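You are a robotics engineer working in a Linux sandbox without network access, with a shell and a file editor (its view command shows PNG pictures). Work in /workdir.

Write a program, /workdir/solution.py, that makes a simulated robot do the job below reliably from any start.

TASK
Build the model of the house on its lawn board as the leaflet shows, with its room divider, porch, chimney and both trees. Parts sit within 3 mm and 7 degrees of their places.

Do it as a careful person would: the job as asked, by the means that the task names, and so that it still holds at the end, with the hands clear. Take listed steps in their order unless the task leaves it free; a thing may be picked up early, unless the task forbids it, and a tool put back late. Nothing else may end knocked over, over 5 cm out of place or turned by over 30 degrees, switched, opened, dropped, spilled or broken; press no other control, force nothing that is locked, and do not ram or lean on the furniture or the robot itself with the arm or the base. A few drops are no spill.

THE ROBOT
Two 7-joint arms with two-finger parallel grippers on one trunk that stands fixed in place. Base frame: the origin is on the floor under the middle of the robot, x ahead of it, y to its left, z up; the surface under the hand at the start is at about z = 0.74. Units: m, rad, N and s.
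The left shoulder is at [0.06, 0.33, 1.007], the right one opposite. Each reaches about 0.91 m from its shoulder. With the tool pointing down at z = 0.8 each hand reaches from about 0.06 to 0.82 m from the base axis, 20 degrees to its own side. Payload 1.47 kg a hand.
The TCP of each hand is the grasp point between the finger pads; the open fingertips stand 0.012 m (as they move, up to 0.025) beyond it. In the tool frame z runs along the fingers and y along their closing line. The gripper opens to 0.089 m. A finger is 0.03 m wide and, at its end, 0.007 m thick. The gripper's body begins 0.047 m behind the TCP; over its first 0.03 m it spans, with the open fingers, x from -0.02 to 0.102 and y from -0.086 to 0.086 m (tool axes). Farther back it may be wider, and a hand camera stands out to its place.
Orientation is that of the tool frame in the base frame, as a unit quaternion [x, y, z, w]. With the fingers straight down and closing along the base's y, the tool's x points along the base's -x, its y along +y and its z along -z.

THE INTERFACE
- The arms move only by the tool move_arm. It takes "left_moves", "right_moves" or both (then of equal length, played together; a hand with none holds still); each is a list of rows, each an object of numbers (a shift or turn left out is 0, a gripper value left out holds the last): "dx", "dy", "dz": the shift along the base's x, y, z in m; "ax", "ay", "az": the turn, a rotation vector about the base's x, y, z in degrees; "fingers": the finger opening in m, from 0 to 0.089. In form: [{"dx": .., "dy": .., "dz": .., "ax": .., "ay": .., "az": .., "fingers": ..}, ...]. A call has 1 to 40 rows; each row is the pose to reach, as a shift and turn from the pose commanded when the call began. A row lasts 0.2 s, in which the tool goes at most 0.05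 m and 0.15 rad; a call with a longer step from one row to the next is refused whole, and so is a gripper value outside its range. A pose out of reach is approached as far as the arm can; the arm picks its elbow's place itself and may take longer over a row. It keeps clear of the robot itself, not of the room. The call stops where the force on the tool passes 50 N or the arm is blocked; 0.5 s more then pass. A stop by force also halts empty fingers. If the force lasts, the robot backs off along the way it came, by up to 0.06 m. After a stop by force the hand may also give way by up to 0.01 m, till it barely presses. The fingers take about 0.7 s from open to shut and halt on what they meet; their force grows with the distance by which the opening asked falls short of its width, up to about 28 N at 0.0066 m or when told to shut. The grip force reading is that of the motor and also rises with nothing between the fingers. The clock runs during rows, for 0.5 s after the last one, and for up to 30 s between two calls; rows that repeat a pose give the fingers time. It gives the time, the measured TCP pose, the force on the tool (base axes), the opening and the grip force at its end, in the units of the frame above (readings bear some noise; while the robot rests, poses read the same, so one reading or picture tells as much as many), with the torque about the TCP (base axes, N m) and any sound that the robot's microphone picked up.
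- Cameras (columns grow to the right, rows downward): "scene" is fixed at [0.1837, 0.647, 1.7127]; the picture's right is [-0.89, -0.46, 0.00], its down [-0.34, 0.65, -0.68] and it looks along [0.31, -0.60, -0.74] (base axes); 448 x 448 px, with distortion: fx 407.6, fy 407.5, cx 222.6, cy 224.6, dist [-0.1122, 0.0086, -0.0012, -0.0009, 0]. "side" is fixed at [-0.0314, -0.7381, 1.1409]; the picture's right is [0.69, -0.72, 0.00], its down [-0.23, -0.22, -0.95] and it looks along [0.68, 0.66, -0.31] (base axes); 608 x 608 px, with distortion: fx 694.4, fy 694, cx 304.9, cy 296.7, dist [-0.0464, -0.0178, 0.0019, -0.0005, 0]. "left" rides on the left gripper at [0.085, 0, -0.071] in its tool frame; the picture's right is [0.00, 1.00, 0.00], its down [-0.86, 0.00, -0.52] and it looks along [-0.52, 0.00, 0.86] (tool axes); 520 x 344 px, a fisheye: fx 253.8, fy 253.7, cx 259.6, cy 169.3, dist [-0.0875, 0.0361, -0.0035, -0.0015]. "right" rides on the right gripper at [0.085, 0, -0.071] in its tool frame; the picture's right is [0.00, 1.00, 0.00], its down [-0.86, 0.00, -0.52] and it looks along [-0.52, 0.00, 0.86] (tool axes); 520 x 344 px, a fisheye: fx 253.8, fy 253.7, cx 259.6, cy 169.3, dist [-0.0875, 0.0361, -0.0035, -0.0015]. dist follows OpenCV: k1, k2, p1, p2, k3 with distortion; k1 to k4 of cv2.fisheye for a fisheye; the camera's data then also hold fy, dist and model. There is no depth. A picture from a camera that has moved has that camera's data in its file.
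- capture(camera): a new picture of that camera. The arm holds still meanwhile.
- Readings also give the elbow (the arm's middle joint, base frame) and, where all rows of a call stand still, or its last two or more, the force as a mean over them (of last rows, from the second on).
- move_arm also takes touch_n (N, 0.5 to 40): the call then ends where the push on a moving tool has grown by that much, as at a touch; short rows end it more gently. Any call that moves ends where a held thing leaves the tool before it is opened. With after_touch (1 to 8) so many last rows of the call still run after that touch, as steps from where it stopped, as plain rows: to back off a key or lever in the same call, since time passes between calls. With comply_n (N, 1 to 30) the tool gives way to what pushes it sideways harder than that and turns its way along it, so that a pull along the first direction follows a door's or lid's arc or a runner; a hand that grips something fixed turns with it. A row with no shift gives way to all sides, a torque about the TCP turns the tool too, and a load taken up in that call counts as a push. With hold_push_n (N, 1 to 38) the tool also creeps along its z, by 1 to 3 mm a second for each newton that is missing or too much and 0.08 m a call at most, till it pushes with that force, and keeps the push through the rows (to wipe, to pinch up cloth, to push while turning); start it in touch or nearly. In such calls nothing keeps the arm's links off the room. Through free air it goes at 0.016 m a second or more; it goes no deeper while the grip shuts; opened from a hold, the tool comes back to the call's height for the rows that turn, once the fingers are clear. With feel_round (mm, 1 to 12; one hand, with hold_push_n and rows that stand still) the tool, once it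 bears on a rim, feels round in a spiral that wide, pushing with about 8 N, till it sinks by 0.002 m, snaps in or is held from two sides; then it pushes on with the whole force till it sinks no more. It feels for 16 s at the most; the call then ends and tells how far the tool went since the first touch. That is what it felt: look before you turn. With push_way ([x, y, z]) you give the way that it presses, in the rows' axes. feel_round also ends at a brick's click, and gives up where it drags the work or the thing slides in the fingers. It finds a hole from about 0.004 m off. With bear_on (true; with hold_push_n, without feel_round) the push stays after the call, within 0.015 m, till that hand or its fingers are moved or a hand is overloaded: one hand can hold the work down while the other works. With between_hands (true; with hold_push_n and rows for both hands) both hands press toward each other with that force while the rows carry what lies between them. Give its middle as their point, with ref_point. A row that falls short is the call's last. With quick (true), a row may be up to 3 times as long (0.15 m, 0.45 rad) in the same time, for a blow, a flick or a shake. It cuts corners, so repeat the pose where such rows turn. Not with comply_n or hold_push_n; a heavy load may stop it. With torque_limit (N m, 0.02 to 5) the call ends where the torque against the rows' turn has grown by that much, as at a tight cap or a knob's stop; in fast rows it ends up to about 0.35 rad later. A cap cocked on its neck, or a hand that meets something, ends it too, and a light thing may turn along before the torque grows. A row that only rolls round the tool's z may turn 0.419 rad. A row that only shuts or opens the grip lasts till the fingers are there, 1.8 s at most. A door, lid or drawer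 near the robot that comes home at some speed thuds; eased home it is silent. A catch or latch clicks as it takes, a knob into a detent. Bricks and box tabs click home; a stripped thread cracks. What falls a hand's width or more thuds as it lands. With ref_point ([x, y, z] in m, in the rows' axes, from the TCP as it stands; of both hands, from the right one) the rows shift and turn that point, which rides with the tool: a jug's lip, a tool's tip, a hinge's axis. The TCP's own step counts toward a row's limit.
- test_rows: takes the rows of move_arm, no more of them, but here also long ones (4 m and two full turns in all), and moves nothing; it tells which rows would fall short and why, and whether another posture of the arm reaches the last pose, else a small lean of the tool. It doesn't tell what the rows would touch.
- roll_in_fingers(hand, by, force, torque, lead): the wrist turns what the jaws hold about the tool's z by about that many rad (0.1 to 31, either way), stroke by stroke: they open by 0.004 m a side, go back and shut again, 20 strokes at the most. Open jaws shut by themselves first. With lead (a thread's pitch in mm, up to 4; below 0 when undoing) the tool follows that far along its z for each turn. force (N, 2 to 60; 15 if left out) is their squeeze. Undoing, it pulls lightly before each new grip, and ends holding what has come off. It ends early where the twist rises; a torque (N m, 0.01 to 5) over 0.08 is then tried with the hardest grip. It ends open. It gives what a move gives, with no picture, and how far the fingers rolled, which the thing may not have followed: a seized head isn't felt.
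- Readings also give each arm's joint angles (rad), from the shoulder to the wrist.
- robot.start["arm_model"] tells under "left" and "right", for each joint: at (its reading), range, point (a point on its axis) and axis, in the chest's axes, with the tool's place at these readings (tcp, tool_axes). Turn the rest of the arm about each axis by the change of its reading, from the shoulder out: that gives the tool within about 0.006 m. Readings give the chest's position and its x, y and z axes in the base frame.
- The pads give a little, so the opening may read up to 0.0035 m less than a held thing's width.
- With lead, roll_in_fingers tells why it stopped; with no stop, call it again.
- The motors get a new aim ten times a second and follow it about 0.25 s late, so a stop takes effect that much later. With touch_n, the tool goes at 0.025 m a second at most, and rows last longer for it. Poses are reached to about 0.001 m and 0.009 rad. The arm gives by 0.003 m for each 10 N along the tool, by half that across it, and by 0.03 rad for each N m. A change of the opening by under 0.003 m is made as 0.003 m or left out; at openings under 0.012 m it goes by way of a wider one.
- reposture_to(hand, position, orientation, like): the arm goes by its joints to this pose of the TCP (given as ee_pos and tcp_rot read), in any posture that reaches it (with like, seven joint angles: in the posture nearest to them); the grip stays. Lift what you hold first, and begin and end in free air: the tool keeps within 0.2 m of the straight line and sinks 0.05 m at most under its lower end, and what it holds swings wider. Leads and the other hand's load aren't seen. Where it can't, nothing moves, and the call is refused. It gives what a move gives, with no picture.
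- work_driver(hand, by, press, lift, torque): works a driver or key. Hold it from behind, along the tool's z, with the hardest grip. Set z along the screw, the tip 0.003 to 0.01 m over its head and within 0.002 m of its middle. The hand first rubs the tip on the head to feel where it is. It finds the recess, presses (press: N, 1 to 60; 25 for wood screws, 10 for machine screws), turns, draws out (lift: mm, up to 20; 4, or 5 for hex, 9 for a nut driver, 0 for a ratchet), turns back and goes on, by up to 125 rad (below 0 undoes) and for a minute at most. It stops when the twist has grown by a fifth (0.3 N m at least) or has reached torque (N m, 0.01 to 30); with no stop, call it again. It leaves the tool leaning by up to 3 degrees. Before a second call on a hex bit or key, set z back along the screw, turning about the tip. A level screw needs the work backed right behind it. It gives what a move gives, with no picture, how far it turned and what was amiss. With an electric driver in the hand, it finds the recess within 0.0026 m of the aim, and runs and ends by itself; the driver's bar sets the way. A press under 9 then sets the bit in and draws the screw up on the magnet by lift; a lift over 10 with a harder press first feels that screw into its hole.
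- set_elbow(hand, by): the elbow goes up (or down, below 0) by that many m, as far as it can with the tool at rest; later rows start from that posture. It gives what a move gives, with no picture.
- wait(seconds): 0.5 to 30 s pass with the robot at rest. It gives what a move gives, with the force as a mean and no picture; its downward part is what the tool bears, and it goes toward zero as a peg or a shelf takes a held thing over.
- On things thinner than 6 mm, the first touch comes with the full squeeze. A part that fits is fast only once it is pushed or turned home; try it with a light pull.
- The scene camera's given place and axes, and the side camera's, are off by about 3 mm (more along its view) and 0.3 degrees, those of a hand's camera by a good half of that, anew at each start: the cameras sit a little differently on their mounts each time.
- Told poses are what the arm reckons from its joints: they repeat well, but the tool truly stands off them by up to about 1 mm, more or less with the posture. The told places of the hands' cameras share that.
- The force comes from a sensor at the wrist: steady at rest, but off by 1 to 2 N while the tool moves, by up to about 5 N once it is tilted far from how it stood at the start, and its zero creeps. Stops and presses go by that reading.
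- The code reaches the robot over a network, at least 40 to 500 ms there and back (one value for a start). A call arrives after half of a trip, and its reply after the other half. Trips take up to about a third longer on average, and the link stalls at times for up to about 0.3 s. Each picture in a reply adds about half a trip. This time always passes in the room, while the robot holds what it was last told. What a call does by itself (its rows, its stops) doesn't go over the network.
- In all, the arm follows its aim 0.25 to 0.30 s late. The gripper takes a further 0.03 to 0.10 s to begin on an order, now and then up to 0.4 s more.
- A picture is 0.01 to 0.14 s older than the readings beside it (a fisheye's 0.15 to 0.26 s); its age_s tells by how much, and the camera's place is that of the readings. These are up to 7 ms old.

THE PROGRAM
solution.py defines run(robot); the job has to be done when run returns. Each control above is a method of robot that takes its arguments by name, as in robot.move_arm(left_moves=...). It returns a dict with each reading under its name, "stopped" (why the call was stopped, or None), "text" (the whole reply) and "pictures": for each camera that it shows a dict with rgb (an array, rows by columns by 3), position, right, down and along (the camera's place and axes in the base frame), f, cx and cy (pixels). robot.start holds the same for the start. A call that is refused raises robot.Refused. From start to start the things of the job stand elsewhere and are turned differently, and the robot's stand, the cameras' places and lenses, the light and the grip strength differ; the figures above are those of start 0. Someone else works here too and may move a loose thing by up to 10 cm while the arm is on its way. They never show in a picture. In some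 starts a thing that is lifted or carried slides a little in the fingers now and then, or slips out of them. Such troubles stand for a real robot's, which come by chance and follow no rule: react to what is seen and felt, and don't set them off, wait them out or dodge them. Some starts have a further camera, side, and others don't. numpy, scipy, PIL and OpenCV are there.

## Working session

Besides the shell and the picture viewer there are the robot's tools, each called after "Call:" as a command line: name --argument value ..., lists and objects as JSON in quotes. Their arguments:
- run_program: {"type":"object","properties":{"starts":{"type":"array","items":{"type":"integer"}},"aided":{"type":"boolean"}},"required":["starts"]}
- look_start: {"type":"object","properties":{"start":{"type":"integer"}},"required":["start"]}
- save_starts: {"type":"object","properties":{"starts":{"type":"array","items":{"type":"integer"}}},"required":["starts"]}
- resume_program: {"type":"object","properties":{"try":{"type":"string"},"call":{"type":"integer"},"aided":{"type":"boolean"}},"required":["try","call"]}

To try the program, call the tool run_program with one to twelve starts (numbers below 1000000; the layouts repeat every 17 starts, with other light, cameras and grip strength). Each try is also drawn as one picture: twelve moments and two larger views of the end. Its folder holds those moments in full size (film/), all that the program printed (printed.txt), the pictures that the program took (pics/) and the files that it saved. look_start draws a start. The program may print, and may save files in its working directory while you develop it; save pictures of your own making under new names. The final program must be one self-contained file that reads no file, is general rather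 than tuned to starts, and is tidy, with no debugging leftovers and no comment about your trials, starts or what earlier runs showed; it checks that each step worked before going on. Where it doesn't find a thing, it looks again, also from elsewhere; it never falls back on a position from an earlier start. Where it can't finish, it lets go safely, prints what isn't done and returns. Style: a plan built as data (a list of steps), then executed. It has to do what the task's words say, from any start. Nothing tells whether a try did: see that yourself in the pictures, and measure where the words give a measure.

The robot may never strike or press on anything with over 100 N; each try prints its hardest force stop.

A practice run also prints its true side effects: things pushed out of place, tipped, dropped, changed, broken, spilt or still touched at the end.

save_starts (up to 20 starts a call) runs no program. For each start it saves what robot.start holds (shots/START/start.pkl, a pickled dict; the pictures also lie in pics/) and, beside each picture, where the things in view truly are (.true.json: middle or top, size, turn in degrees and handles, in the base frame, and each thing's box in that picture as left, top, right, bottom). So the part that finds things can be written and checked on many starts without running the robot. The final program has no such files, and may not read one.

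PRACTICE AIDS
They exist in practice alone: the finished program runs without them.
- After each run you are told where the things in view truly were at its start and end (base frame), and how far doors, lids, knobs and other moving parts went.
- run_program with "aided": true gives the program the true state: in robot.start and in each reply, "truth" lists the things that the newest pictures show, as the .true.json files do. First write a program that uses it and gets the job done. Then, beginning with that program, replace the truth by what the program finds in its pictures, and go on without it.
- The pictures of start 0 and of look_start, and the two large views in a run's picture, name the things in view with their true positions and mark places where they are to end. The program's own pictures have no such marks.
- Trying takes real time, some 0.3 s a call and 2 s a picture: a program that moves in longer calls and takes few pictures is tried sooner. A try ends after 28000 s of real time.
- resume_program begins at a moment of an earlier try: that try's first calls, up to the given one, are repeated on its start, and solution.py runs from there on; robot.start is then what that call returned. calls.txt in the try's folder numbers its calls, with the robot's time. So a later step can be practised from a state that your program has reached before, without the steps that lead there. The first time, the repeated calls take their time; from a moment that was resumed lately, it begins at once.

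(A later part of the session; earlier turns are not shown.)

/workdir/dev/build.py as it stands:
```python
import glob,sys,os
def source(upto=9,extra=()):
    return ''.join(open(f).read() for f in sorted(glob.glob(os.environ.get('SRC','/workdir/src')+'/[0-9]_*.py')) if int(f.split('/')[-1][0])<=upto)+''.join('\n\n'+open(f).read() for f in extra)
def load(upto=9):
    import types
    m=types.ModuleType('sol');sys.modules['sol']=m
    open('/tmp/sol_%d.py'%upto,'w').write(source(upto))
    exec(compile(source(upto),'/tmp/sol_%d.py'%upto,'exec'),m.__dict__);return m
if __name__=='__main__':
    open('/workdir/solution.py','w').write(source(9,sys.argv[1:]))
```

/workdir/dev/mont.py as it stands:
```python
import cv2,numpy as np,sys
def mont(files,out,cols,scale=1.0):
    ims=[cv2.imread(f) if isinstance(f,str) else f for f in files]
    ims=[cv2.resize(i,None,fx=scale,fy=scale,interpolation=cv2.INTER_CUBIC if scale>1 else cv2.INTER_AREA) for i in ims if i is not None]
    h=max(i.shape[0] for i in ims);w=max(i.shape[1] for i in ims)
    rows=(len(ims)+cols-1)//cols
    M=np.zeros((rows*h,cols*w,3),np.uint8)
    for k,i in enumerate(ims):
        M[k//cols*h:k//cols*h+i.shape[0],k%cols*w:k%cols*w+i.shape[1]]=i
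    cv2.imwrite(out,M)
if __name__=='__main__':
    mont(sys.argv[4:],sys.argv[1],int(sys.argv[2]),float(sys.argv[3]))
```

Call:
run_program --starts '[152,153,156]' --aided true

```text
start 152: the program ran to its end; ended at 788 s after 436 calls; force stops 0; side effects: none; picture: runs/034_start152/film.png
truly, at the start (base frame, m): room divider middle [0.456, 0.285, 0.784], turned -80.0 degrees; doorway wall middle [0.5, 0.292, 0.788], turned -80.0 degrees; window wall middle [0.543, 0.3, 0.788], turned -80.0 degrees; gable wall middle [0.586, 0.308, 0.806], turned -80.0 degrees; gable wall middle [0.63, 0.315, 0.806], turned -80.0 degrees; model door middle [0.382, -0.206, 0.777], turned -80.0 degrees; porch column middle [0.392, -0.262, 0.782], turned -80.0 degrees; porch column middle [0.401, -0.317, 0.782], turned -80.0 degrees; model fir middle [0.394, -0.381, 0.755], turned 117.0 degrees; model maple middle [0.391, -0.132, 0.772], turned 103.0 degrees; model chimney middle [0.456, -0.307, 0.818], turned -80.0 degrees; porch canopy middle [0.358, 0.039, 0.745], turned -127.0 degrees; model roof middle [0.585, -0.367, 0.771], turned -102.0 degrees; lawn board middle [0.53, 0.0, 0.75], turned -90.0 degrees; small parts holder middle [0.419, -0.257, 0.749], turned -80.0 degrees; wall holder middle [0.543, 0.3, 0.749], turned -80.0 degrees
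truly, at the end (base frame, m): room divider middle [0.555, 0.034, 0.786], turned -180.0 degrees; doorway wall middle [0.504, 0.0, 0.79], turned -90.0 degrees; window wall middle [0.606, -0.001, 0.79], turned -90.0 degrees; gable wall middle [0.555, -0.081, 0.808], turned 180.0 degrees; gable wall middle [0.555, 0.081, 0.808], turned 180.0 degrees; model door middle [0.504, 0.0, 0.779], turned -90.0 degrees; porch column middle [0.476, 0.027, 0.784], turned 34.0 degrees; porch column middle [0.476, -0.029, 0.784], turned -60.0 degrees; model fir middle [0.394, -0.381, 0.755], turned 117.0 degrees; model maple middle [0.391, -0.132, 0.772], turned 103.0 degrees; model chimney middle [0.456, -0.307, 0.818], turned -80.0 degrees; porch canopy middle [0.358, 0.039, 0.745], turned -127.0 degrees; model roof middle [0.585, -0.367, 0.771], turned -102.0 degrees; small parts holder middle [0.419, -0.257, 0.749], turned -80.0 degrees; lawn board middle [0.53, 0.0, 0.75], turned -90.0 degrees; wall holder middle [0.543, 0.3, 0.749], turned -80.0 degrees
[258] column: FORCED DROP
[436] The house is built.

start 153: the program ran to its end; ended at 716 s after 439 calls; force stops 0; side effects: none; picture: runs/034_start153/film.png
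truly, at the start (base frame, m): room divider middle [0.603, 0.297, 0.784], turned -92.0 degrees; doorway wall middle [0.647, 0.295, 0.788], turned -92.0 degrees; window wall middle [0.691, 0.293, 0.788], turned -92.0 degrees; gable wall middle [0.735, 0.291, 0.806], turned -92.0 degrees; gable wall middle [0.779, 0.29, 0.806], turned -92.0 degrees; model door middle [0.482, -0.214, 0.777], turned -90.0 degrees; porch column middle [0.482, -0.27, 0.782], turned -90.0 degrees; porch column middle [0.482, -0.326, 0.782], turned -90.0 degrees; model fir middle [0.441, -0.135, 0.755], turned -34.0 degrees; model maple middle [0.464, -0.421, 0.772], turned 47.0 degrees; model chimney middle [0.538, -0.326, 0.818], turned -90.0 degrees; porch canopy middle [0.476, 0.026, 0.745], turned -96.0 degrees; model roof middle [0.682, -0.339, 0.771], turned 111.0 degrees; small parts holder middle [0.51, -0.27, 0.749], turned -90.0 degrees; lawn board middle [0.63, 0.0, 0.75], turned -90.0 degrees
truly, at the end (base frame, m): room divider middle [0.655, 0.035, 0.786], turned -180.0 degrees; doorway wall middle [0.604, 0.0, 0.79], turned -90.0 degrees; window wall middle [0.706, 0.0, 0.79], turned -90.0 degrees; gable wall middle [0.655, -0.081, 0.808], turned -180.0 degrees; gable wall middle [0.655, 0.081, 0.808], turned 180.0 degrees; model door middle [0.604, 0.0, 0.779], turned -90.0 degrees; porch column middle [0.576, 0.028, 0.784], turned -83.0 degrees; porch column middle [0.576, -0.028, 0.784], turned -61.0 degrees; model fir middle [0.441, -0.135, 0.755], turned -34.0 degrees; model maple middle [0.464, -0.421, 0.772], turned 47.0 degrees; model chimney middle [0.538, -0.326, 0.818], turned -90.0 degrees; porch canopy middle [0.476, 0.026, 0.745], turned -96.0 degrees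; model roof middle [0.682, -0.339, 0.771], turned 111.0 degrees; small parts holder middle [0.51, -0.27, 0.749], turned -90.0 degrees; lawn board middle [0.63, 0.0, 0.75], turned -90.0 degrees; leaflet middle [0.945, -0.203, 0.873], turned -99.0 degrees
[289] column: FORCED DROP
[439] The house is built.

start 156: the program ran to its end; ended at 858 s after 486 calls; force stops 0; side effects: none; picture: runs/034_start156/film.png
truly, at the start (base frame, m): room divider middle [0.659, 0.25, 0.784], turned -86.0 degrees; doorway wall middle [0.703, 0.253, 0.788], turned -86.0 degrees; window wall middle [0.747, 0.256, 0.788], turned -86.0 degrees; gable wall middle [0.791, 0.259, 0.806], turned -86.0 degrees; gable wall middle [0.835, 0.261, 0.806], turned -86.0 degrees; model door middle [0.476, -0.264, 0.777], turned -95.0 degrees; porch column middle [0.471, -0.32, 0.782], turned -95.0 degrees; porch column middle [0.466, -0.376, 0.782], turned -95.0 degrees; model fir middle [0.464, 0.025, 0.755], turned 6.0 degrees; model maple middle [0.48, -0.081, 0.782], turned -83.0 degrees; model chimney middle [0.522, -0.381, 0.818], turned -95.0 degrees; porch canopy middle [0.47, -0.107, 0.745], turned -97.0 degrees; model roof middle [0.657, -0.404, 0.771], turned -97.0 degrees; small parts holder middle [0.499, -0.322, 0.749], turned -95.0 degrees; lawn board middle [0.63, -0.05, 0.75], turned -90.0 degrees
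truly, at the end (base frame, m): room divider middle [0.655, -0.015, 0.786], turned -180.0 degrees; doorway wall middle [0.604, -0.05, 0.79], turned -90.0 degrees; window wall middle [0.706, -0.051, 0.79], turned -90.0 degrees; gable wall middle [0.655, -0.131, 0.808], turned 180.0 degrees; gable wall middle [0.655, 0.031, 0.808], turned 0.0 degrees; model door middle [0.604, -0.05, 0.779], turned -90.0 degrees; porch column middle [0.576, -0.023, 0.784], turned -99.0 degrees; porch column middle [0.576, -0.078, 0.784], turned -61.0 degrees; model fir middle [0.464, 0.025, 0.755], turned 6.0 degrees; model maple middle [0.48, -0.081, 0.782], turned -83.0 degrees; model chimney middle [0.522, -0.381, 0.818], turned -95.0 degrees; porch canopy middle [0.47, -0.107, 0.745], turned -97.0 degrees; model roof middle [0.657, -0.404, 0.771], turned -97.0 degrees; small parts holder middle [0.499, -0.322, 0.749], turned -95.0 degrees; lawn board middle [0.63, -0.05, 0.75], turned -90.0 degrees; leaflet middle [0.907, -0.231, 0.873], turned -97.0 degrees
[129] doorway wall: stopped in row 3 (left hand): the held thing left the tool
[342] column: FORCED DROP
[486] The house is built.
```

```bash
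cd /workdir/dev; python3 build.py; cmp ../solution.py /tmp/solution_new.py && echo same; grep -n "DEV\|pickle\|open(" ../solution.py | head; for s in 152 153 156; do grep -h "PRINT\|STEP 1[012]" ../runs/034_start$s/log.txt | cut -c1-150; done
```

```text
same
 242   416 STEP 10 build column  real 688 cpu 124
 258   447 PRINT column: FORCED DROP
 350   631 STEP 11 build column  real 965 cpu 173
 366   659 PRINT column: FORCED DROP
 427   772 STEP 12 inspect  real 1179 cpu 203
 436   788 PRINT The house is built.
 274   438 STEP 10 build column  real 732 cpu 123
 289   461 PRINT column: FORCED DROP
 353   572 STEP 11 build column  real 913 cpu 152
 369   596 PRINT column: FORCED DROP
 430   701 STEP 12 inspect  real 1107 cpu 179
 439   716 PRINT The house is built.
 129   228 PRINT doorway wall: stopped in row 3 (left hand): the held thing left the tool
 327   565 STEP 10 build column  real 901 cpu 148
 342   590 PRINT column: FORCED DROP
 403   702 STEP 11 build column  real 1093 cpu 175
 419   728 PRINT column: FORCED DROP
 477   843 STEP 12 inspect  real 1305 cpu 206
 486   858 PRINT The house is built.
```

Call:
run_program --starts '[162,163,164,165,166,167,168,169,170,171,172,173]' --aided false

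```text
start 162: the program ran to its end; ended at 1529 s after 887 calls; force stops 0; side effects: none; picture: runs/035_start162/film.png
truly, at the start (base frame, m): room divider middle [0.673, 0.219, 0.784], turned -86.0 degrees; doorway wall middle [0.717, 0.222, 0.788], turned -86.0 degrees; window wall middle [0.761, 0.225, 0.788], turned -86.0 degrees; gable wall middle [0.805, 0.229, 0.806], turned -86.0 degrees; gable wall middle [0.849, 0.232, 0.806], turned -86.0 degrees; model door middle [0.509, -0.249, 0.777], turned -89.0 degrees; porch column middle [0.51, -0.305, 0.782], turned -89.0 degrees; porch column middle [0.511, -0.361, 0.782], turned -89.0 degrees; model fir middle [0.505, -0.153, 0.765], turned -171.0 degrees; model maple middle [0.52, -0.451, 0.772], turned 141.0 degrees; model chimney middle [0.567, -0.36, 0.818], turned -89.0 degrees; porch canopy middle [0.514, -0.14, 0.745], turned -110.0 degrees; model roof middle [0.701, -0.357, 0.771], turned 88.0 degrees; small parts holder middle [0.538, -0.304, 0.749], turned -89.0 degrees
truly, at the end (base frame, m): room divider middle [0.691, -0.015, 0.786], turned 180.0 degrees; doorway wall middle [0.64, -0.05, 0.79], turned -90.0 degrees; window wall middle [0.742, -0.05, 0.79], turned -90.0 degrees; gable wall middle [0.691, -0.131, 0.808], turned 0.0 degrees; gable wall middle [0.691, 0.031, 0.808], turned 0.0 degrees; model door middle [0.64, -0.05, 0.779], turned -90.0 degrees; porch column middle [0.612, -0.023, 0.784], turned -90.0 degrees; porch column middle [0.612, -0.079, 0.784], turned -45.0 degrees; model fir middle [0.611, 0.072, 0.795], turned 71.0 degrees; model maple middle [0.61, -0.173, 0.784], turned 171.0 degrees; model chimney middle [0.719, -0.101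, 0.82], turned -90.0 degrees; porch canopy middle [0.612, -0.051, 0.813], turned -90.0 degrees; model roof middle [0.691, -0.051, 0.847], turned -90.0 degrees; small parts holder middle [0.538, -0.304, 0.749], turned -89.0 degrees
roof: it does not go home
roof: it does not go home
roof: it had to be put down
The house is built.

start 163: the program ran to its end; ended at 937 s after 555 calls; force stops 0; side effects: none; picture: runs/035_start163/film.png
truly, at the start (base frame, m): room divider middle [0.604, 0.295, 0.784], turned -123.0 degrees; doorway wall middle [0.641, 0.271, 0.788], turned -123.0 degrees; window wall middle [0.678, 0.246, 0.788], turned -123.0 degrees; gable wall middle [0.715, 0.222, 0.806], turned -123.0 degrees; gable wall middle [0.751, 0.198, 0.806], turned -123.0 degrees; model door middle [0.415, -0.276, 0.777], turned -95.0 degrees; porch column middle [0.409, -0.332, 0.782], turned -95.0 degrees; porch column middle [0.404, -0.387, 0.782], turned -95.0 degrees; model fir middle [0.438, 0.017, 0.755], turned 47.0 degrees; model maple middle [0.492, -0.493, 0.772], turned -89.0 degrees; model chimney middle [0.46, -0.393, 0.818], turned -95.0 degrees; porch canopy middle [0.406, -0.072, 0.745], turned -4.0 degrees; model roof middle [0.635, -0.348, 0.771], turned 58.0 degrees; small parts holder middle [0.437, -0.334, 0.749], turned -95.0 degrees; lawn board middle [0.58, -0.05, 0.75], turned -90.0 degrees
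truly, at the end (base frame, m): room divider middle [0.605, -0.015, 0.786], turned 180.0 degrees; doorway wall middle [0.554, -0.05, 0.79], turned -90.0 degrees; window wall middle [0.656, -0.05, 0.79], turned 90.0 degrees; gable wall middle [0.605, -0.131, 0.808], turned 180.0 degrees; gable wall middle [0.605, 0.031, 0.808], turned 180.0 degrees; model door middle [0.554, -0.05, 0.779], turned -90.0 degrees; porch column middle [0.526, -0.022, 0.784], turned -90.0 degrees; porch column middle [0.526, -0.078, 0.784], turned -45.0 degrees; model fir middle [0.525, 0.073, 0.795], turned 22.0 degrees; model maple middle [0.525, -0.172, 0.784], turned -44.0 degrees; model chimney middle [0.633, -0.1, 0.82], turned -90.0 degrees; porch canopy middle [0.527, -0.049, 0.813], turned -90.0 degrees; model roof middle [0.605, -0.049, 0.847], turned -90.0 degrees; small parts holder middle [0.437, -0.334, 0.749], turned -95.0 degrees
The house is built.

start 164: the program ran to its end; ended at 1089 s after 599 calls; force stops 0; side effects: none; picture: runs/035_start164/film.png
truly, at the start (base frame, m): room divider middle [0.407, 0.376, 0.784], turned -90.0 degrees; doorway wall middle [0.451, 0.377, 0.788], turned -90.0 degrees; window wall middle [0.495, 0.377, 0.788], turned -90.0 degrees; gable wall middle [0.539, 0.377, 0.806], turned -90.0 degrees; gable wall middle [0.583, 0.377, 0.806], turned -90.0 degrees; model door middle [0.385, -0.148, 0.777], turned -95.0 degrees; porch column middle [0.381, -0.204, 0.782], turned -95.0 degrees; porch column middle [0.376, -0.26, 0.782], turned -95.0 degrees; model fir middle [0.368, 0.062, 0.755], turned 90.0 degrees; model maple middle [0.411, -0.361, 0.772], turned 59.0 degrees; model chimney middle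 [0.432, -0.264, 0.818], turned -95.0 degrees; porch canopy middle [0.358, -0.031, 0.745], turned -84.0 degrees; model roof middle [0.565, -0.231, 0.771], turned -101.0 degrees; small parts holder middle [0.408, -0.206, 0.749], turned -95.0 degrees; lawn board middle [0.53, 0.05, 0.75], turned -90.0 degrees; wall holder middle [0.495, 0.377, 0.749], turned -90.0 degrees
truly, at the end (base frame, m): room divider middle [0.556, 0.085, 0.786], turned -180.0 degrees; doorway wall middle [0.505, 0.05, 0.79], turned -90.0 degrees; window wall middle [0.606, 0.05, 0.79], turned -90.0 degrees; gable wall middle [0.556, -0.031, 0.808], turned -180.0 degrees; gable wall middle [0.556, 0.131, 0.808], turned -180.0 degrees; model door middle [0.504, 0.05, 0.779], turned -90.0 degrees; porch column middle [0.477, 0.078, 0.784], turned -90.0 degrees; porch column middle [0.477, 0.021, 0.784], turned -60.0 degrees; model fir middle [0.475, 0.171, 0.795], turned 113.0 degrees; model maple middle [0.476, -0.073, 0.784], turned -1.0 degrees; model chimney middle [0.583, 0.0, 0.82], turned -90.0 degrees; porch canopy middle [0.477, 0.05, 0.813], turned -90.0 degrees; model roof middle [0.556, 0.05, 0.847], turned -90.0 degrees; wall holder middle [0.495, 0.377, 0.749], turned -90.0 degrees; small parts holder middle [0.408, -0.206, 0.749], turned -95.0 degrees
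gable: stopped in row 7 (left hand): the held thing left the tool
maple: it has moved
The house is built.

start 165: the program ran to its end; ended at 1173 s after 687 calls; force stops 0; side effects: none; picture: runs/035_start165/film.png
truly, at the start (base frame, m): room divider middle [0.609, 0.206, 0.784], turned -103.0 degrees; doorway wall middle [0.652, 0.196, 0.788], turned -103.0 degrees; window wall middle [0.695, 0.186, 0.788], turned -103.0 degrees; gable wall middle [0.738, 0.176, 0.806], turned -103.0 degrees; gable wall middle [0.781, 0.166, 0.806], turned -103.0 degrees; model door middle [0.465, -0.307, 0.777], turned -96.0 degrees; porch column middle [0.459, -0.363, 0.782], turned -96.0 degrees; porch column middle [0.453, -0.419, 0.782], turned -96.0 degrees; model fir middle [0.44, -0.472, 0.755], turned -142.0 degrees; model maple middle [0.77, -0.275, 0.772], turned 85.0 degrees; model chimney middle [0.509, -0.425, 0.818], turned -96.0 degrees; porch canopy middle [0.479, -0.15, 0.745], turned -88.0 degrees; model roof middle [0.666, -0.421, 0.771], turned -2.0 degrees; small parts holder middle [0.487, -0.366, 0.749], turned -96.0 degrees; lawn board middle [0.63, -0.1, 0.75], turned -90.0 degrees
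truly, at the end (base frame, m): room divider middle [0.655, -0.065, 0.786], turned -180.0 degrees; doorway wall middle [0.604, -0.1, 0.79], turned -90.0 degrees; window wall middle [0.706, -0.1, 0.79], turned -90.0 degrees; gable wall middle [0.655, -0.181, 0.808], turned 180.0 degrees; gable wall middle [0.656, -0.019, 0.808], turned 180.0 degrees; model door middle [0.604, -0.1, 0.779], turned -90.0 degrees; porch column middle [0.576, -0.072, 0.784], turned -90.0 degrees; porch column middle [0.576, -0.129, 0.784], turned -46.0 degrees; model fir middle [0.575, 0.022, 0.795], turned 16.0 degrees; model maple middle [0.575, -0.223, 0.784], turned -172.0 degrees; model chimney middle [0.683, -0.15, 0.82], turned -90.0 degrees; porch canopy middle [0.577, -0.101, 0.813], turned -90.0 degrees; model roof middle [0.655, -0.101, 0.847], turned -90.0 degrees; small parts holder middle [0.487, -0.366, 0.749], turned -96.0 degrees
maple: it has moved
maple: it has moved
maple: it has moved
maple: it did not stay in its place
The house is built.

start 166: the program ran to its end; ended at 931 s after 542 calls; force stops 0; side effects: none; picture: runs/035_start166/film.png
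truly, at the start (base frame, m): room divider middle [0.556, 0.161, 0.784], turned -91.0 degrees; doorway wall middle [0.6, 0.161, 0.788], turned -91.0 degrees; window wall middle [0.644, 0.16, 0.788], turned -91.0 degrees; gable wall middle [0.688, 0.159, 0.806], turned -91.0 degrees; gable wall middle [0.732, 0.159, 0.806], turned -91.0 degrees; model door middle [0.493, -0.325, 0.777], turned -91.0 degrees; porch column middle [0.491, -0.381, 0.782], turned -91.0 degrees; porch column middle [0.49, -0.437, 0.782], turned -91.0 degrees; model fir middle [0.445, -0.252, 0.755], turned -97.0 degrees; model maple middle [0.498, -0.512, 0.772], turned 128.0 degrees; model chimney middle [0.546, -0.438, 0.818], turned -91.0 degrees; porch canopy middle [0.46, -0.017, 0.745], turned -99.0 degrees; model roof middle [0.678, -0.427, 0.771], turned -88.0 degrees; small parts holder middle [0.519, -0.382, 0.749], turned -91.0 degrees; wall holder middle [0.644, 0.16, 0.749], turned -91.0 degrees; lawn board middle [0.63, -0.1, 0.75], turned -90.0 degrees
truly, at the end (base frame, m): room divider middle [0.655, -0.065, 0.786], turned -180.0 degrees; doorway wall middle [0.604, -0.1, 0.79], turned -90.0 degrees; window wall middle [0.706, -0.101, 0.79], turned -90.0 degrees; gable wall middle [0.655, -0.182, 0.808], turned 0.0 degrees; gable wall middle [0.655, -0.019, 0.808], turned 0.0 degrees; model door middle [0.604, -0.1, 0.779], turned -90.0 degrees; porch column middle [0.576, -0.072, 0.784], turned -90.0 degrees; porch column middle [0.576, -0.128, 0.784], turned -45.0 degrees; model fir middle [0.575, 0.022, 0.795], turned 37.0 degrees; model maple middle [0.575, -0.223, 0.784], turned 158.0 degrees; model chimney middle [0.683, -0.151, 0.82], turned -90.0 degrees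; porch canopy middle [0.576, -0.1, 0.813], turned -90.0 degrees; model roof middle [0.655, -0.101, 0.847], turned -90.0 degrees; small parts holder middle [0.519, -0.382, 0.749], turned -91.0 degrees
The house is built.

start 167: the program ran to its end; ended at 1296 s after 654 calls; force stops 0; side effects: none; picture: runs/035_start167/film.png
truly, at the start (base frame, m): room divider middle [0.593, 0.361, 0.784], turned -91.0 degrees; doorway wall middle [0.637, 0.36, 0.788], turned -91.0 degrees; window wall middle [0.681, 0.359, 0.788], turned -91.0 degrees; gable wall middle [0.725, 0.359, 0.806], turned -91.0 degrees; gable wall middle [0.769, 0.358, 0.806], turned -91.0 degrees; model door middle [0.561, -0.157, 0.777], turned -84.0 degrees; porch column middle [0.567, -0.213, 0.782], turned -84.0 degrees; porch column middle [0.572, -0.269, 0.782], turned -84.0 degrees; model fir middle [0.555, -0.351, 0.755], turned -86.0 degrees; model maple middle [0.622, -0.208, 0.782], turned -84.0 degrees; model chimney middle [0.628, -0.263, 0.818], turned -84.0 degrees; porch canopy middle [0.552, 0.033, 0.745], turned -49.0 degrees; model roof middle [0.779, -0.299, 0.771], turned -101.0 degrees; small parts holder middle [0.595, -0.21, 0.749], turned -84.0 degrees
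truly, at the end (base frame, m): room divider middle [0.749, 0.085, 0.786], turned 180.0 degrees; doorway wall middle [0.698, 0.051, 0.79], turned -90.0 degrees; window wall middle [0.799, 0.051, 0.79], turned -90.0 degrees; gable wall middle [0.748, -0.03, 0.808], turned 180.0 degrees; gable wall middle [0.749, 0.132, 0.808], turned 180.0 degrees; model door middle [0.698, 0.051, 0.779], turned -90.0 degrees; porch column middle [0.67, 0.079, 0.784], turned -116.0 degrees; porch column middle [0.67, 0.023, 0.784], turned -45.0 degrees; model fir middle [0.669, 0.172, 0.795], turned 98.0 degrees; model maple middle [0.669, -0.072, 0.784], turned -70.0 degrees; model chimney middle [0.776, 0.001, 0.82], turned -90.0 degrees; porch canopy middle [0.67, 0.05, 0.813], turned -91.0 degrees; model roof middle [0.748, 0.051, 0.847], turned -90.0 degrees
pull on the board: the fingers met something
pull on the board: it has moved
The house is built.

start 168: the program ran to its end; ended at 1601 s after 746 calls; force stops 0; side effects: none; picture: runs/035_start168/film.png
truly, at the start (base frame, m): room divider middle [0.602, 0.258, 0.784], turned -69.0 degrees; doorway wall middle [0.643, 0.274, 0.788], turned -69.0 degrees; window wall middle [0.684, 0.29, 0.788], turned -69.0 degrees; gable wall middle [0.725, 0.305, 0.806], turned -69.0 degrees; gable wall middle [0.767, 0.321, 0.806], turned -69.0 degrees; model door middle [0.599, -0.267, 0.777], turned -95.0 degrees; porch column middle [0.594, -0.323, 0.782], turned -95.0 degrees; porch column middle [0.589, -0.379, 0.782], turned -95.0 degrees; model fir middle [0.57, 0.044, 0.755], turned -15.0 degrees; model maple middle [0.535, -0.077, 0.772], turned -176.0 degrees; model chimney middle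 [0.644, -0.384, 0.818], turned -95.0 degrees; porch canopy middle [0.569, -0.069, 0.745], turned -78.0 degrees; model roof middle [0.763, -0.301, 0.771], turned -91.0 degrees; small parts holder middle [0.622, -0.325, 0.749], turned -95.0 degrees; wall holder middle [0.684, 0.29, 0.749], turned -69.0 degrees
truly, at the end (base frame, m): room divider middle [0.749, 0.032, 0.786], turned -1.0 degrees; doorway wall middle [0.698, -0.002, 0.79], turned -91.0 degrees; window wall middle [0.8, -0.004, 0.79], turned -91.0 degrees; gable wall middle [0.748, -0.084, 0.808], turned -1.0 degrees; gable wall middle [0.75, 0.078, 0.808], turned -1.0 degrees; model door middle [0.698, -0.002, 0.779], turned -91.0 degrees; porch column middle [0.671, 0.026, 0.784], turned -92.0 degrees; porch column middle [0.67, -0.03, 0.784], turned -46.0 degrees; model fir middle [0.671, 0.12, 0.795], turned 84.0 degrees; model maple middle [0.668, -0.124, 0.784], turned -177.0 degrees; model chimney middle [0.776, -0.053, 0.82], turned -91.0 degrees; porch canopy middle [0.67, -0.001, 0.813], turned -91.0 degrees; model roof middle [0.749, -0.002, 0.847], turned -91.0 degrees; small parts holder middle [0.611, -0.325, 0.749], turned -93.0 degrees
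canopy: it did not stay in its place
roof: there was no way to take it from where it lay
push on the board: it is not back yet
The house is built.

start 169: the program ran to its end; ended at 892 s after 524 calls; force stops 0; side effects: none; picture: runs/035_start169/film.png
truly, at the start (base frame, m): room divider middle [0.456, 0.285, 0.784], turned -80.0 degrees; doorway wall middle [0.5, 0.292, 0.788], turned -80.0 degrees; window wall middle [0.543, 0.3, 0.788], turned -80.0 degrees; gable wall middle [0.586, 0.308, 0.806], turned -80.0 degrees; gable wall middle [0.63, 0.315, 0.806], turned -80.0 degrees; model door middle [0.382, -0.206, 0.777], turned -80.0 degrees; porch column middle [0.392, -0.262, 0.782], turned -80.0 degrees; porch column middle [0.401, -0.317, 0.782], turned -80.0 degrees; model fir middle [0.394, -0.381, 0.755], turned 117.0 degrees; model maple middle [0.391, -0.132, 0.772], turned 103.0 degrees; model chimney middle [0.456, -0.307, 0.818], turned -80.0 degrees; porch canopy middle [0.358, 0.039, 0.745], turned -127.0 degrees; model roof middle [0.585, -0.367, 0.771], turned -102.0 degrees; small parts holder middle [0.419, -0.257, 0.749], turned -80.0 degrees; lawn board middle [0.53, 0.0, 0.75], turned -90.0 degrees; wall holder middle [0.543, 0.3, 0.749], turned -80.0 degrees
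truly, at the end (base frame, m): room divider middle [0.555, 0.035, 0.786], turned 180.0 degrees; doorway wall middle [0.504, 0.0, 0.79], turned -90.0 degrees; window wall middle [0.606, 0.0, 0.79], turned -90.0 degrees; gable wall middle [0.555, -0.081, 0.808], turned 180.0 degrees; gable wall middle [0.555, 0.081, 0.808], turned 180.0 degrees; model door middle [0.504, 0.0, 0.779], turned -90.0 degrees; porch column middle [0.476, 0.028, 0.784], turned -90.0 degrees; porch column middle [0.476, -0.029, 0.784], turned -45.0 degrees; model fir middle [0.475, 0.122, 0.795], turned 81.0 degrees; model maple middle [0.475, -0.123, 0.784], turned 103.0 degrees; model chimney middle [0.583, -0.051, 0.82], turned -90.0 degrees; porch canopy middle [0.477, -0.001, 0.813], turned -90.0 degrees; model roof middle [0.555, 0.0, 0.847], turned -90.0 degrees; small parts holder middle [0.419, -0.257, 0.749], turned -80.0 degrees; wall holder middle [0.543, 0.3, 0.749], turned -80.0 degrees
The house is built.

start 170: the program ran to its end; ended at 1049 s after 610 calls; force stops 0; side effects: none; picture: runs/035_start170/film.png
truly, at the start (base frame, m): room divider middle [0.603, 0.296, 0.784], turned -92.0 degrees; doorway wall middle [0.647, 0.295, 0.788], turned -92.0 degrees; window wall middle [0.691, 0.293, 0.788], turned -92.0 degrees; gable wall middle [0.735, 0.291, 0.806], turned -92.0 degrees; gable wall middle [0.779, 0.289, 0.806], turned -92.0 degrees; model door middle [0.482, -0.214, 0.777], turned -90.0 degrees; porch column middle [0.482, -0.27, 0.782], turned -90.0 degrees; porch column middle [0.482, -0.326, 0.782], turned -90.0 degrees; model fir middle [0.441, -0.135, 0.755], turned -34.0 degrees; model maple middle [0.464, -0.421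, 0.772], turned 47.0 degrees; model chimney middle [0.538, -0.326, 0.818], turned -90.0 degrees; porch canopy middle [0.476, 0.026, 0.745], turned -96.0 degrees; model roof middle [0.682, -0.34, 0.771], turned 111.0 degrees; small parts holder middle [0.51, -0.27, 0.749], turned -90.0 degrees; lawn board middle [0.63, 0.0, 0.75], turned -90.0 degrees
truly, at the end (base frame, m): room divider middle [0.655, 0.035, 0.786], turned 180.0 degrees; doorway wall middle [0.604, -0.001, 0.79], turned -90.0 degrees; window wall middle [0.706, 0.0, 0.79], turned -90.0 degrees; gable wall middle [0.655, -0.082, 0.808], turned -180.0 degrees; gable wall middle [0.656, 0.081, 0.808], turned 180.0 degrees; model door middle [0.604, 0.0, 0.779], turned -90.0 degrees; porch column middle [0.576, 0.027, 0.784], turned -90.0 degrees; porch column middle [0.576, -0.029, 0.784], turned -45.0 degrees; model fir middle [0.575, 0.122, 0.795], turned 77.0 degrees; model maple middle [0.575, -0.123, 0.784], turned 77.0 degrees; model chimney middle [0.683, -0.051, 0.82], turned -90.0 degrees; porch canopy middle [0.576, -0.001, 0.813], turned -90.0 degrees; model roof middle [0.655, -0.001, 0.847], turned -90.0 degrees; small parts holder middle [0.51, -0.27, 0.749], turned -90.0 degrees
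canopy: it has moved
fir: stopped in row 9 (right hand): the held thing left the tool
The house is built.

start 171: the program ran to its end; ended at 3034 s after 1506 calls; force stops 0; side effects: none; picture: runs/035_start171/film.png
truly, at the start (base frame, m): room divider middle [0.631, 0.398, 0.784], turned -73.0 degrees; doorway wall middle [0.673, 0.411, 0.788], turned -73.0 degrees; window wall middle [0.715, 0.424, 0.788], turned -73.0 degrees; gable wall middle [0.757, 0.437, 0.806], turned -73.0 degrees; gable wall middle [0.799, 0.45, 0.806], turned -73.0 degrees; model door middle [0.529, -0.135, 0.777], turned -98.0 degrees; porch column middle [0.522, -0.191, 0.782], turned -98.0 degrees; porch column middle [0.514, -0.246, 0.782], turned -98.0 degrees; model fir middle [0.508, 0.151, 0.765], turned -34.0 degrees; model maple middle [0.614, -0.138, 0.772], turned -164.0 degrees; model chimney middle [0.57, -0.254, 0.818], turned -98.0 degrees; porch canopy middle [0.519, 0.153, 0.745], turned -103.0 degrees; model roof middle [0.751, -0.282, 0.771], turned 0.0 degrees; lawn board middle [0.68, 0.1, 0.75], turned -90.0 degrees
truly, at the end (base frame, m): room divider middle [0.688, 0.138, 0.786], turned 180.0 degrees; doorway wall middle [0.637, 0.104, 0.79], turned -90.0 degrees; window wall middle [0.741, 0.103, 0.79], turned -90.0 degrees; gable wall middle [0.688, 0.023, 0.808], turned 180.0 degrees; gable wall middle [0.688, 0.184, 0.808], turned 0.0 degrees; model door middle [0.637, 0.104, 0.779], turned -90.0 degrees; porch column middle [0.609, 0.131, 0.784], turned -91.0 degrees; porch column middle [0.609, 0.076, 0.784], turned -61.0 degrees; model fir middle [0.608, 0.226, 0.795], turned 56.0 degrees; model maple middle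 [0.608, -0.018, 0.784], turned 12.0 degrees; model chimney middle [0.728, 0.054, 0.82], turned 0.0 degrees; porch canopy middle [0.61, 0.103, 0.813], turned -90.0 degrees; model roof middle [0.707, 0.104, 0.854], turned -90.0 degrees
maple: it has moved
maple: it has moved
maple: it has moved
maple: it has moved
maple: it has moved
maple: it has moved
maple: it has moved
maple: it has moved
maple: it has moved
maple: it did not stay in its place
check of the model: there was no way to take it from where it lay
check of the model: the divider is nowhere to be seen
check of the model: the divider is nowhere to be seen
check of the model: the divider is nowhere to be seen
check of the model: the divider is nowhere to be seen
check of the model: the divider is nowhere to be seen
check of the model: the divider is nowhere to be seen
check of the model: the divider is nowhere to be seen
check of the model: the divider is nowhere to be seen
check of the model: the divider is nowhere to be seen
check of the model: the divider is nowhere to be seen
check of the model: the divider is nowhere to be seen
check of the model: the divider is nowhere to be seen
check of the model: the divider is nowhere to be seen
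check of the model: the divider is nowhere to be seen
check of the model: the divider is nowhere to be seen
Stopped: the check of the model could not be done.
Not done: inspect

start 172: the program ran to its end; ended at 1078 s after 670 calls; force stops 0; side effects: none; picture: runs/035_start172/film.png
truly, at the start (base frame, m): room divider middle [0.629, 0.394, 0.784], turned -120.0 degrees; doorway wall middle [0.667, 0.372, 0.788], turned -120.0 degrees; window wall middle [0.705, 0.35, 0.788], turned -120.0 degrees; gable wall middle [0.743, 0.328, 0.806], turned -120.0 degrees; gable wall middle [0.781, 0.306, 0.806], turned -120.0 degrees; model door middle [0.544, -0.145, 0.777], turned -89.0 degrees; porch column middle [0.544, -0.201, 0.782], turned -89.0 degrees; porch column middle [0.545, -0.257, 0.782], turned -89.0 degrees; model fir middle [0.521, -0.03, 0.765], turned 173.0 degrees; model maple middle [0.515, -0.39, 0.772], turned 32.0 degrees; model chimney middle [0.601, -0.257, 0.818], turned -89.0 degrees; porch canopy middle [0.52, -0.038, 0.745], turned -116.0 degrees; model roof middle [0.739, -0.332, 0.771], turned -100.0 degrees; small parts holder middle [0.572, -0.201, 0.749], turned -89.0 degrees
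truly, at the end (base frame, m): room divider middle [0.685, 0.086, 0.786], turned -180.0 degrees; doorway wall middle [0.634, 0.05, 0.79], turned -90.0 degrees; window wall middle [0.737, 0.051, 0.79], turned 90.0 degrees; gable wall middle [0.685, -0.031, 0.808], turned 180.0 degrees; gable wall middle [0.685, 0.131, 0.808], turned 180.0 degrees; model door middle [0.635, 0.05, 0.779], turned -90.0 degrees; porch column middle [0.606, 0.078, 0.784], turned -90.0 degrees; porch column middle [0.607, 0.022, 0.784], turned -60.0 degrees; model fir middle [0.605, 0.172, 0.795], turned 95.0 degrees; model maple middle [0.605, -0.072, 0.784], turned 62.0 degrees; model chimney middle [0.713, 0.0, 0.82], turned -90.0 degrees; porch canopy middle [0.606, 0.05, 0.813], turned -90.0 degrees; model roof middle [0.685, 0.05, 0.847], turned -90.0 degrees
The house is built.

start 173: the program ran to its end; ended at 1516 s after 926 calls; force stops 0; side effects: none; picture: runs/035_start173/film.png
truly, at the start (base frame, m): room divider middle [0.659, 0.25, 0.784], turned -86.0 degrees; doorway wall middle [0.703, 0.253, 0.788], turned -86.0 degrees; window wall middle [0.747, 0.256, 0.788], turned -86.0 degrees; gable wall middle [0.791, 0.259, 0.806], turned -86.0 degrees; gable wall middle [0.835, 0.261, 0.806], turned -86.0 degrees; model door middle [0.476, -0.264, 0.777], turned -95.0 degrees; porch column middle [0.471, -0.32, 0.782], turned -95.0 degrees; porch column middle [0.466, -0.376, 0.782], turned -95.0 degrees; model fir middle [0.464, 0.025, 0.755], turned 6.0 degrees; model maple middle [0.48, -0.081, 0.782], turned -83.0 degrees; model chimney middle [0.522, -0.381, 0.818], turned -95.0 degrees; porch canopy middle [0.47, -0.107, 0.745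], turned -97.0 degrees; model roof middle [0.657, -0.404, 0.771], turned -97.0 degrees; small parts holder middle [0.499, -0.322, 0.749], turned -95.0 degrees; lawn board middle [0.63, -0.05, 0.75], turned -90.0 degrees
truly, at the end (base frame, m): room divider middle [0.655, -0.015, 0.786], turned 180.0 degrees; doorway wall middle [0.604, -0.05, 0.79], turned -90.0 degrees; window wall middle [0.706, -0.05, 0.79], turned -90.0 degrees; gable wall middle [0.654, -0.131, 0.808], turned 180.0 degrees; gable wall middle [0.655, 0.031, 0.808], turned 0.0 degrees; model door middle [0.603, -0.05, 0.779], turned -90.0 degrees; porch column middle [0.576, -0.022, 0.784], turned -90.0 degrees; porch column middle [0.576, -0.078, 0.784], turned -45.0 degrees; model fir middle [0.574, 0.072, 0.795], turned 67.0 degrees; model maple middle [0.575, -0.172, 0.784], turned -96.0 degrees; model chimney middle [0.682, -0.1, 0.82], turned -90.0 degrees; porch canopy middle [0.576, -0.049, 0.813], turned -90.0 degrees; model roof middle [0.654, -0.049, 0.847], turned -90.0 degrees; small parts holder middle [0.499, -0.322, 0.749], turned -95.0 degrees
check of the model: it has moved
check of the model: it did not stay in its place
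chimney: it does not go home
check of the model: it did not stay in its place
The house is built.
```

```bash
cd /workdir; grep -c "has moved" runs/027_start*/printed.txt runs/023_start*/printed.txt; grep -n "has moved" src/*; cat dev/cr.py; cat dev/cl.py; ls runs/035_start171 | head -20; ls runs/035_start171/pics | wc -l
```

```text
runs/027_start150/printed.txt:1
runs/027_start151/printed.txt:2
runs/027_start152/printed.txt:0
runs/027_start153/printed.txt:0
runs/027_start154/printed.txt:0
runs/027_start155/printed.txt:0
runs/027_start156/printed.txt:0
runs/027_start157/printed.txt:4
runs/027_start158/printed.txt:0
runs/027_start159/printed.txt:0
runs/027_start160/printed.txt:0
runs/027_start161/printed.txt:0
runs/023_start138/printed.txt:0
runs/023_start139/printed.txt:1
runs/023_start140/printed.txt:0
runs/023_start141/printed.txt:0
runs/023_start142/printed.txt:0
runs/023_start143/printed.txt:0
runs/023_start144/printed.txt:0
runs/023_start145/printed.txt:5
runs/023_start146/printed.txt:0
runs/023_start147/printed.txt:2
runs/023_start148/printed.txt:0
runs/023_start149/printed.txt:0
src/5_scene.py:272:        """Notices loose things that someone has moved, and finds them again if they are in view."""
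src/7_job.py:184:                raise Trouble("it has moved")
# helpers to rebuild scenes from a clean run
import os,json,glob,cv2,numpy as np,build,replay,cl,pickle
S=build.load(7)
class Clean:
    def __init__(s,run):
        s.caps={c:p for c,t,p in cl.captures(run)};d=replay.rundir(run)
        s.mount=S.pose((0.085,0,-0.071),S.Rotation.from_matrix(np.array([[0,1,0],[-0.857,0,-0.515],[-0.515,0,0.857]]).T).as_matrix())
        st=pickle.load(open('/workdir/shots/0/start.pkl','rb'))
        s.hands={}
        class R: start=st
        s.job=S.Job(R);s.sc=s.job.scene
        for h in s.job.hands: s.hands[h.side]=h
        calls=sorted(s.caps)[:8];s.survey=[]
        for half in (calls[:4],calls[4:]):
            vs=[s.view(c,tint=True) for c in half];s.hands[s.side(half[0])].calibrate(vs);s.survey+=vs
        for root in s.sc.loose*2:
            if s.sc.locate(root,s.survey) and root is s.job.board: s.sc.table=root.frame[2,3]-S.BOARD_HEIGHT*S.MM
        s.sc.chart(s.survey)
    def side(s,c): return os.path.basename(s.caps[c]).split('_')[1][:-4]
    def place(s,c,width=0.0887):
        h=s.hands[s.side(c)];h.tool.frame=cl.view(s.caps[c],S).frame@S.inverse(h.mount);h.width=width
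    def view(s,c,width=0.0887,tint=False):
        p=s.caps[c];h=s.hands[s.side(c)];pic=json.load(open(p[:-3]+'json'));pic['rgb']=cv2.imread(p)[...,::-1]
        class R:
            def capture(**k): return {'pictures':{h.side:pic}}
        h.robot=R;h.width=width;v=s.job.look(h,tint);v.call=c;return v
    def seat(s,n):
        for _,name,seat in [x for x in S.PLAN if x[0]=='build'][:n]:
            part=next(p for p in s.sc.parts if p.name==name and p not in s.job.seats);s.job.seats[part]=seat;part.base=s.job.board;part.local=seat.place
        return part,seat
# cl.py run.start t0 t1 x y z radius [side] [every]: crops round a point from the pictures of a clean run
import sys,glob,os,json,cv2,numpy as np,build,replay
from mont import mont
S=build.load(3)
def captures(run):
    d=replay.rundir(run);L=[l.split() for l in open(d+'/calls.txt')];caps=[(int(l[0]),float(l[1])) for l in L if l[3]=='capture']
    pics=sorted((p for p in glob.glob(d+'/pics/*.png') if not os.path.basename(p).startswith('000_')),key=lambda p:int(os.path.basename(p).split('_')[0]))[-len(caps):]
    return [(c,t,p) for (c,t),p in zip(caps,pics)]
def view(p,S=S):
    pic=json.load(open(p[:-3]+'json'));pic['rgb']=cv2.imread(p)[...,::-1];return S.View(pic,np.eye(4))
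if __name__=='__main__':
    a=sys.argv;t0,t1=map(float,a[2:4]);c=np.array(list(map(float,a[4:7])));rad=float(a[7]);side=a[8] if len(a)>8 else '';ims=[];size=150
    for call,t,p in captures(a[1]):
        if t0<=t<=t1 and side in os.path.basename(p):
            v=view(p);px=v.project(c);d=np.linalg.norm(c-v.origin)
            if not v.shows(px) or d>float(os.environ.get('D',0.33)): continue
            r=int(rad*254/d);im=cv2.getRectSubPix(np.clip(255*(v.image[...,::-1]/255)**.7,0,255).astype(np.uint8),(2*r,2*r),tuple(map(float,px)))
            im=cv2.resize(im,(size,size),interpolation=cv2.INTER_CUBIC)[::-1,::-1].copy();cv2.putText(im,'%d%s %.0f'%(call,os.path.basename(p).split('_')[1][0],t),(3,12),0,.4,(0,0,255),1);ims.append(im)
    ims=ims[::int(a[9]) if len(a)>9 else 1];print(len(ims));mont(ims[:60],'/workdir/view/a.png',10)
calls.txt
film
film.png
pics
printed.txt
solution.py
1046
```

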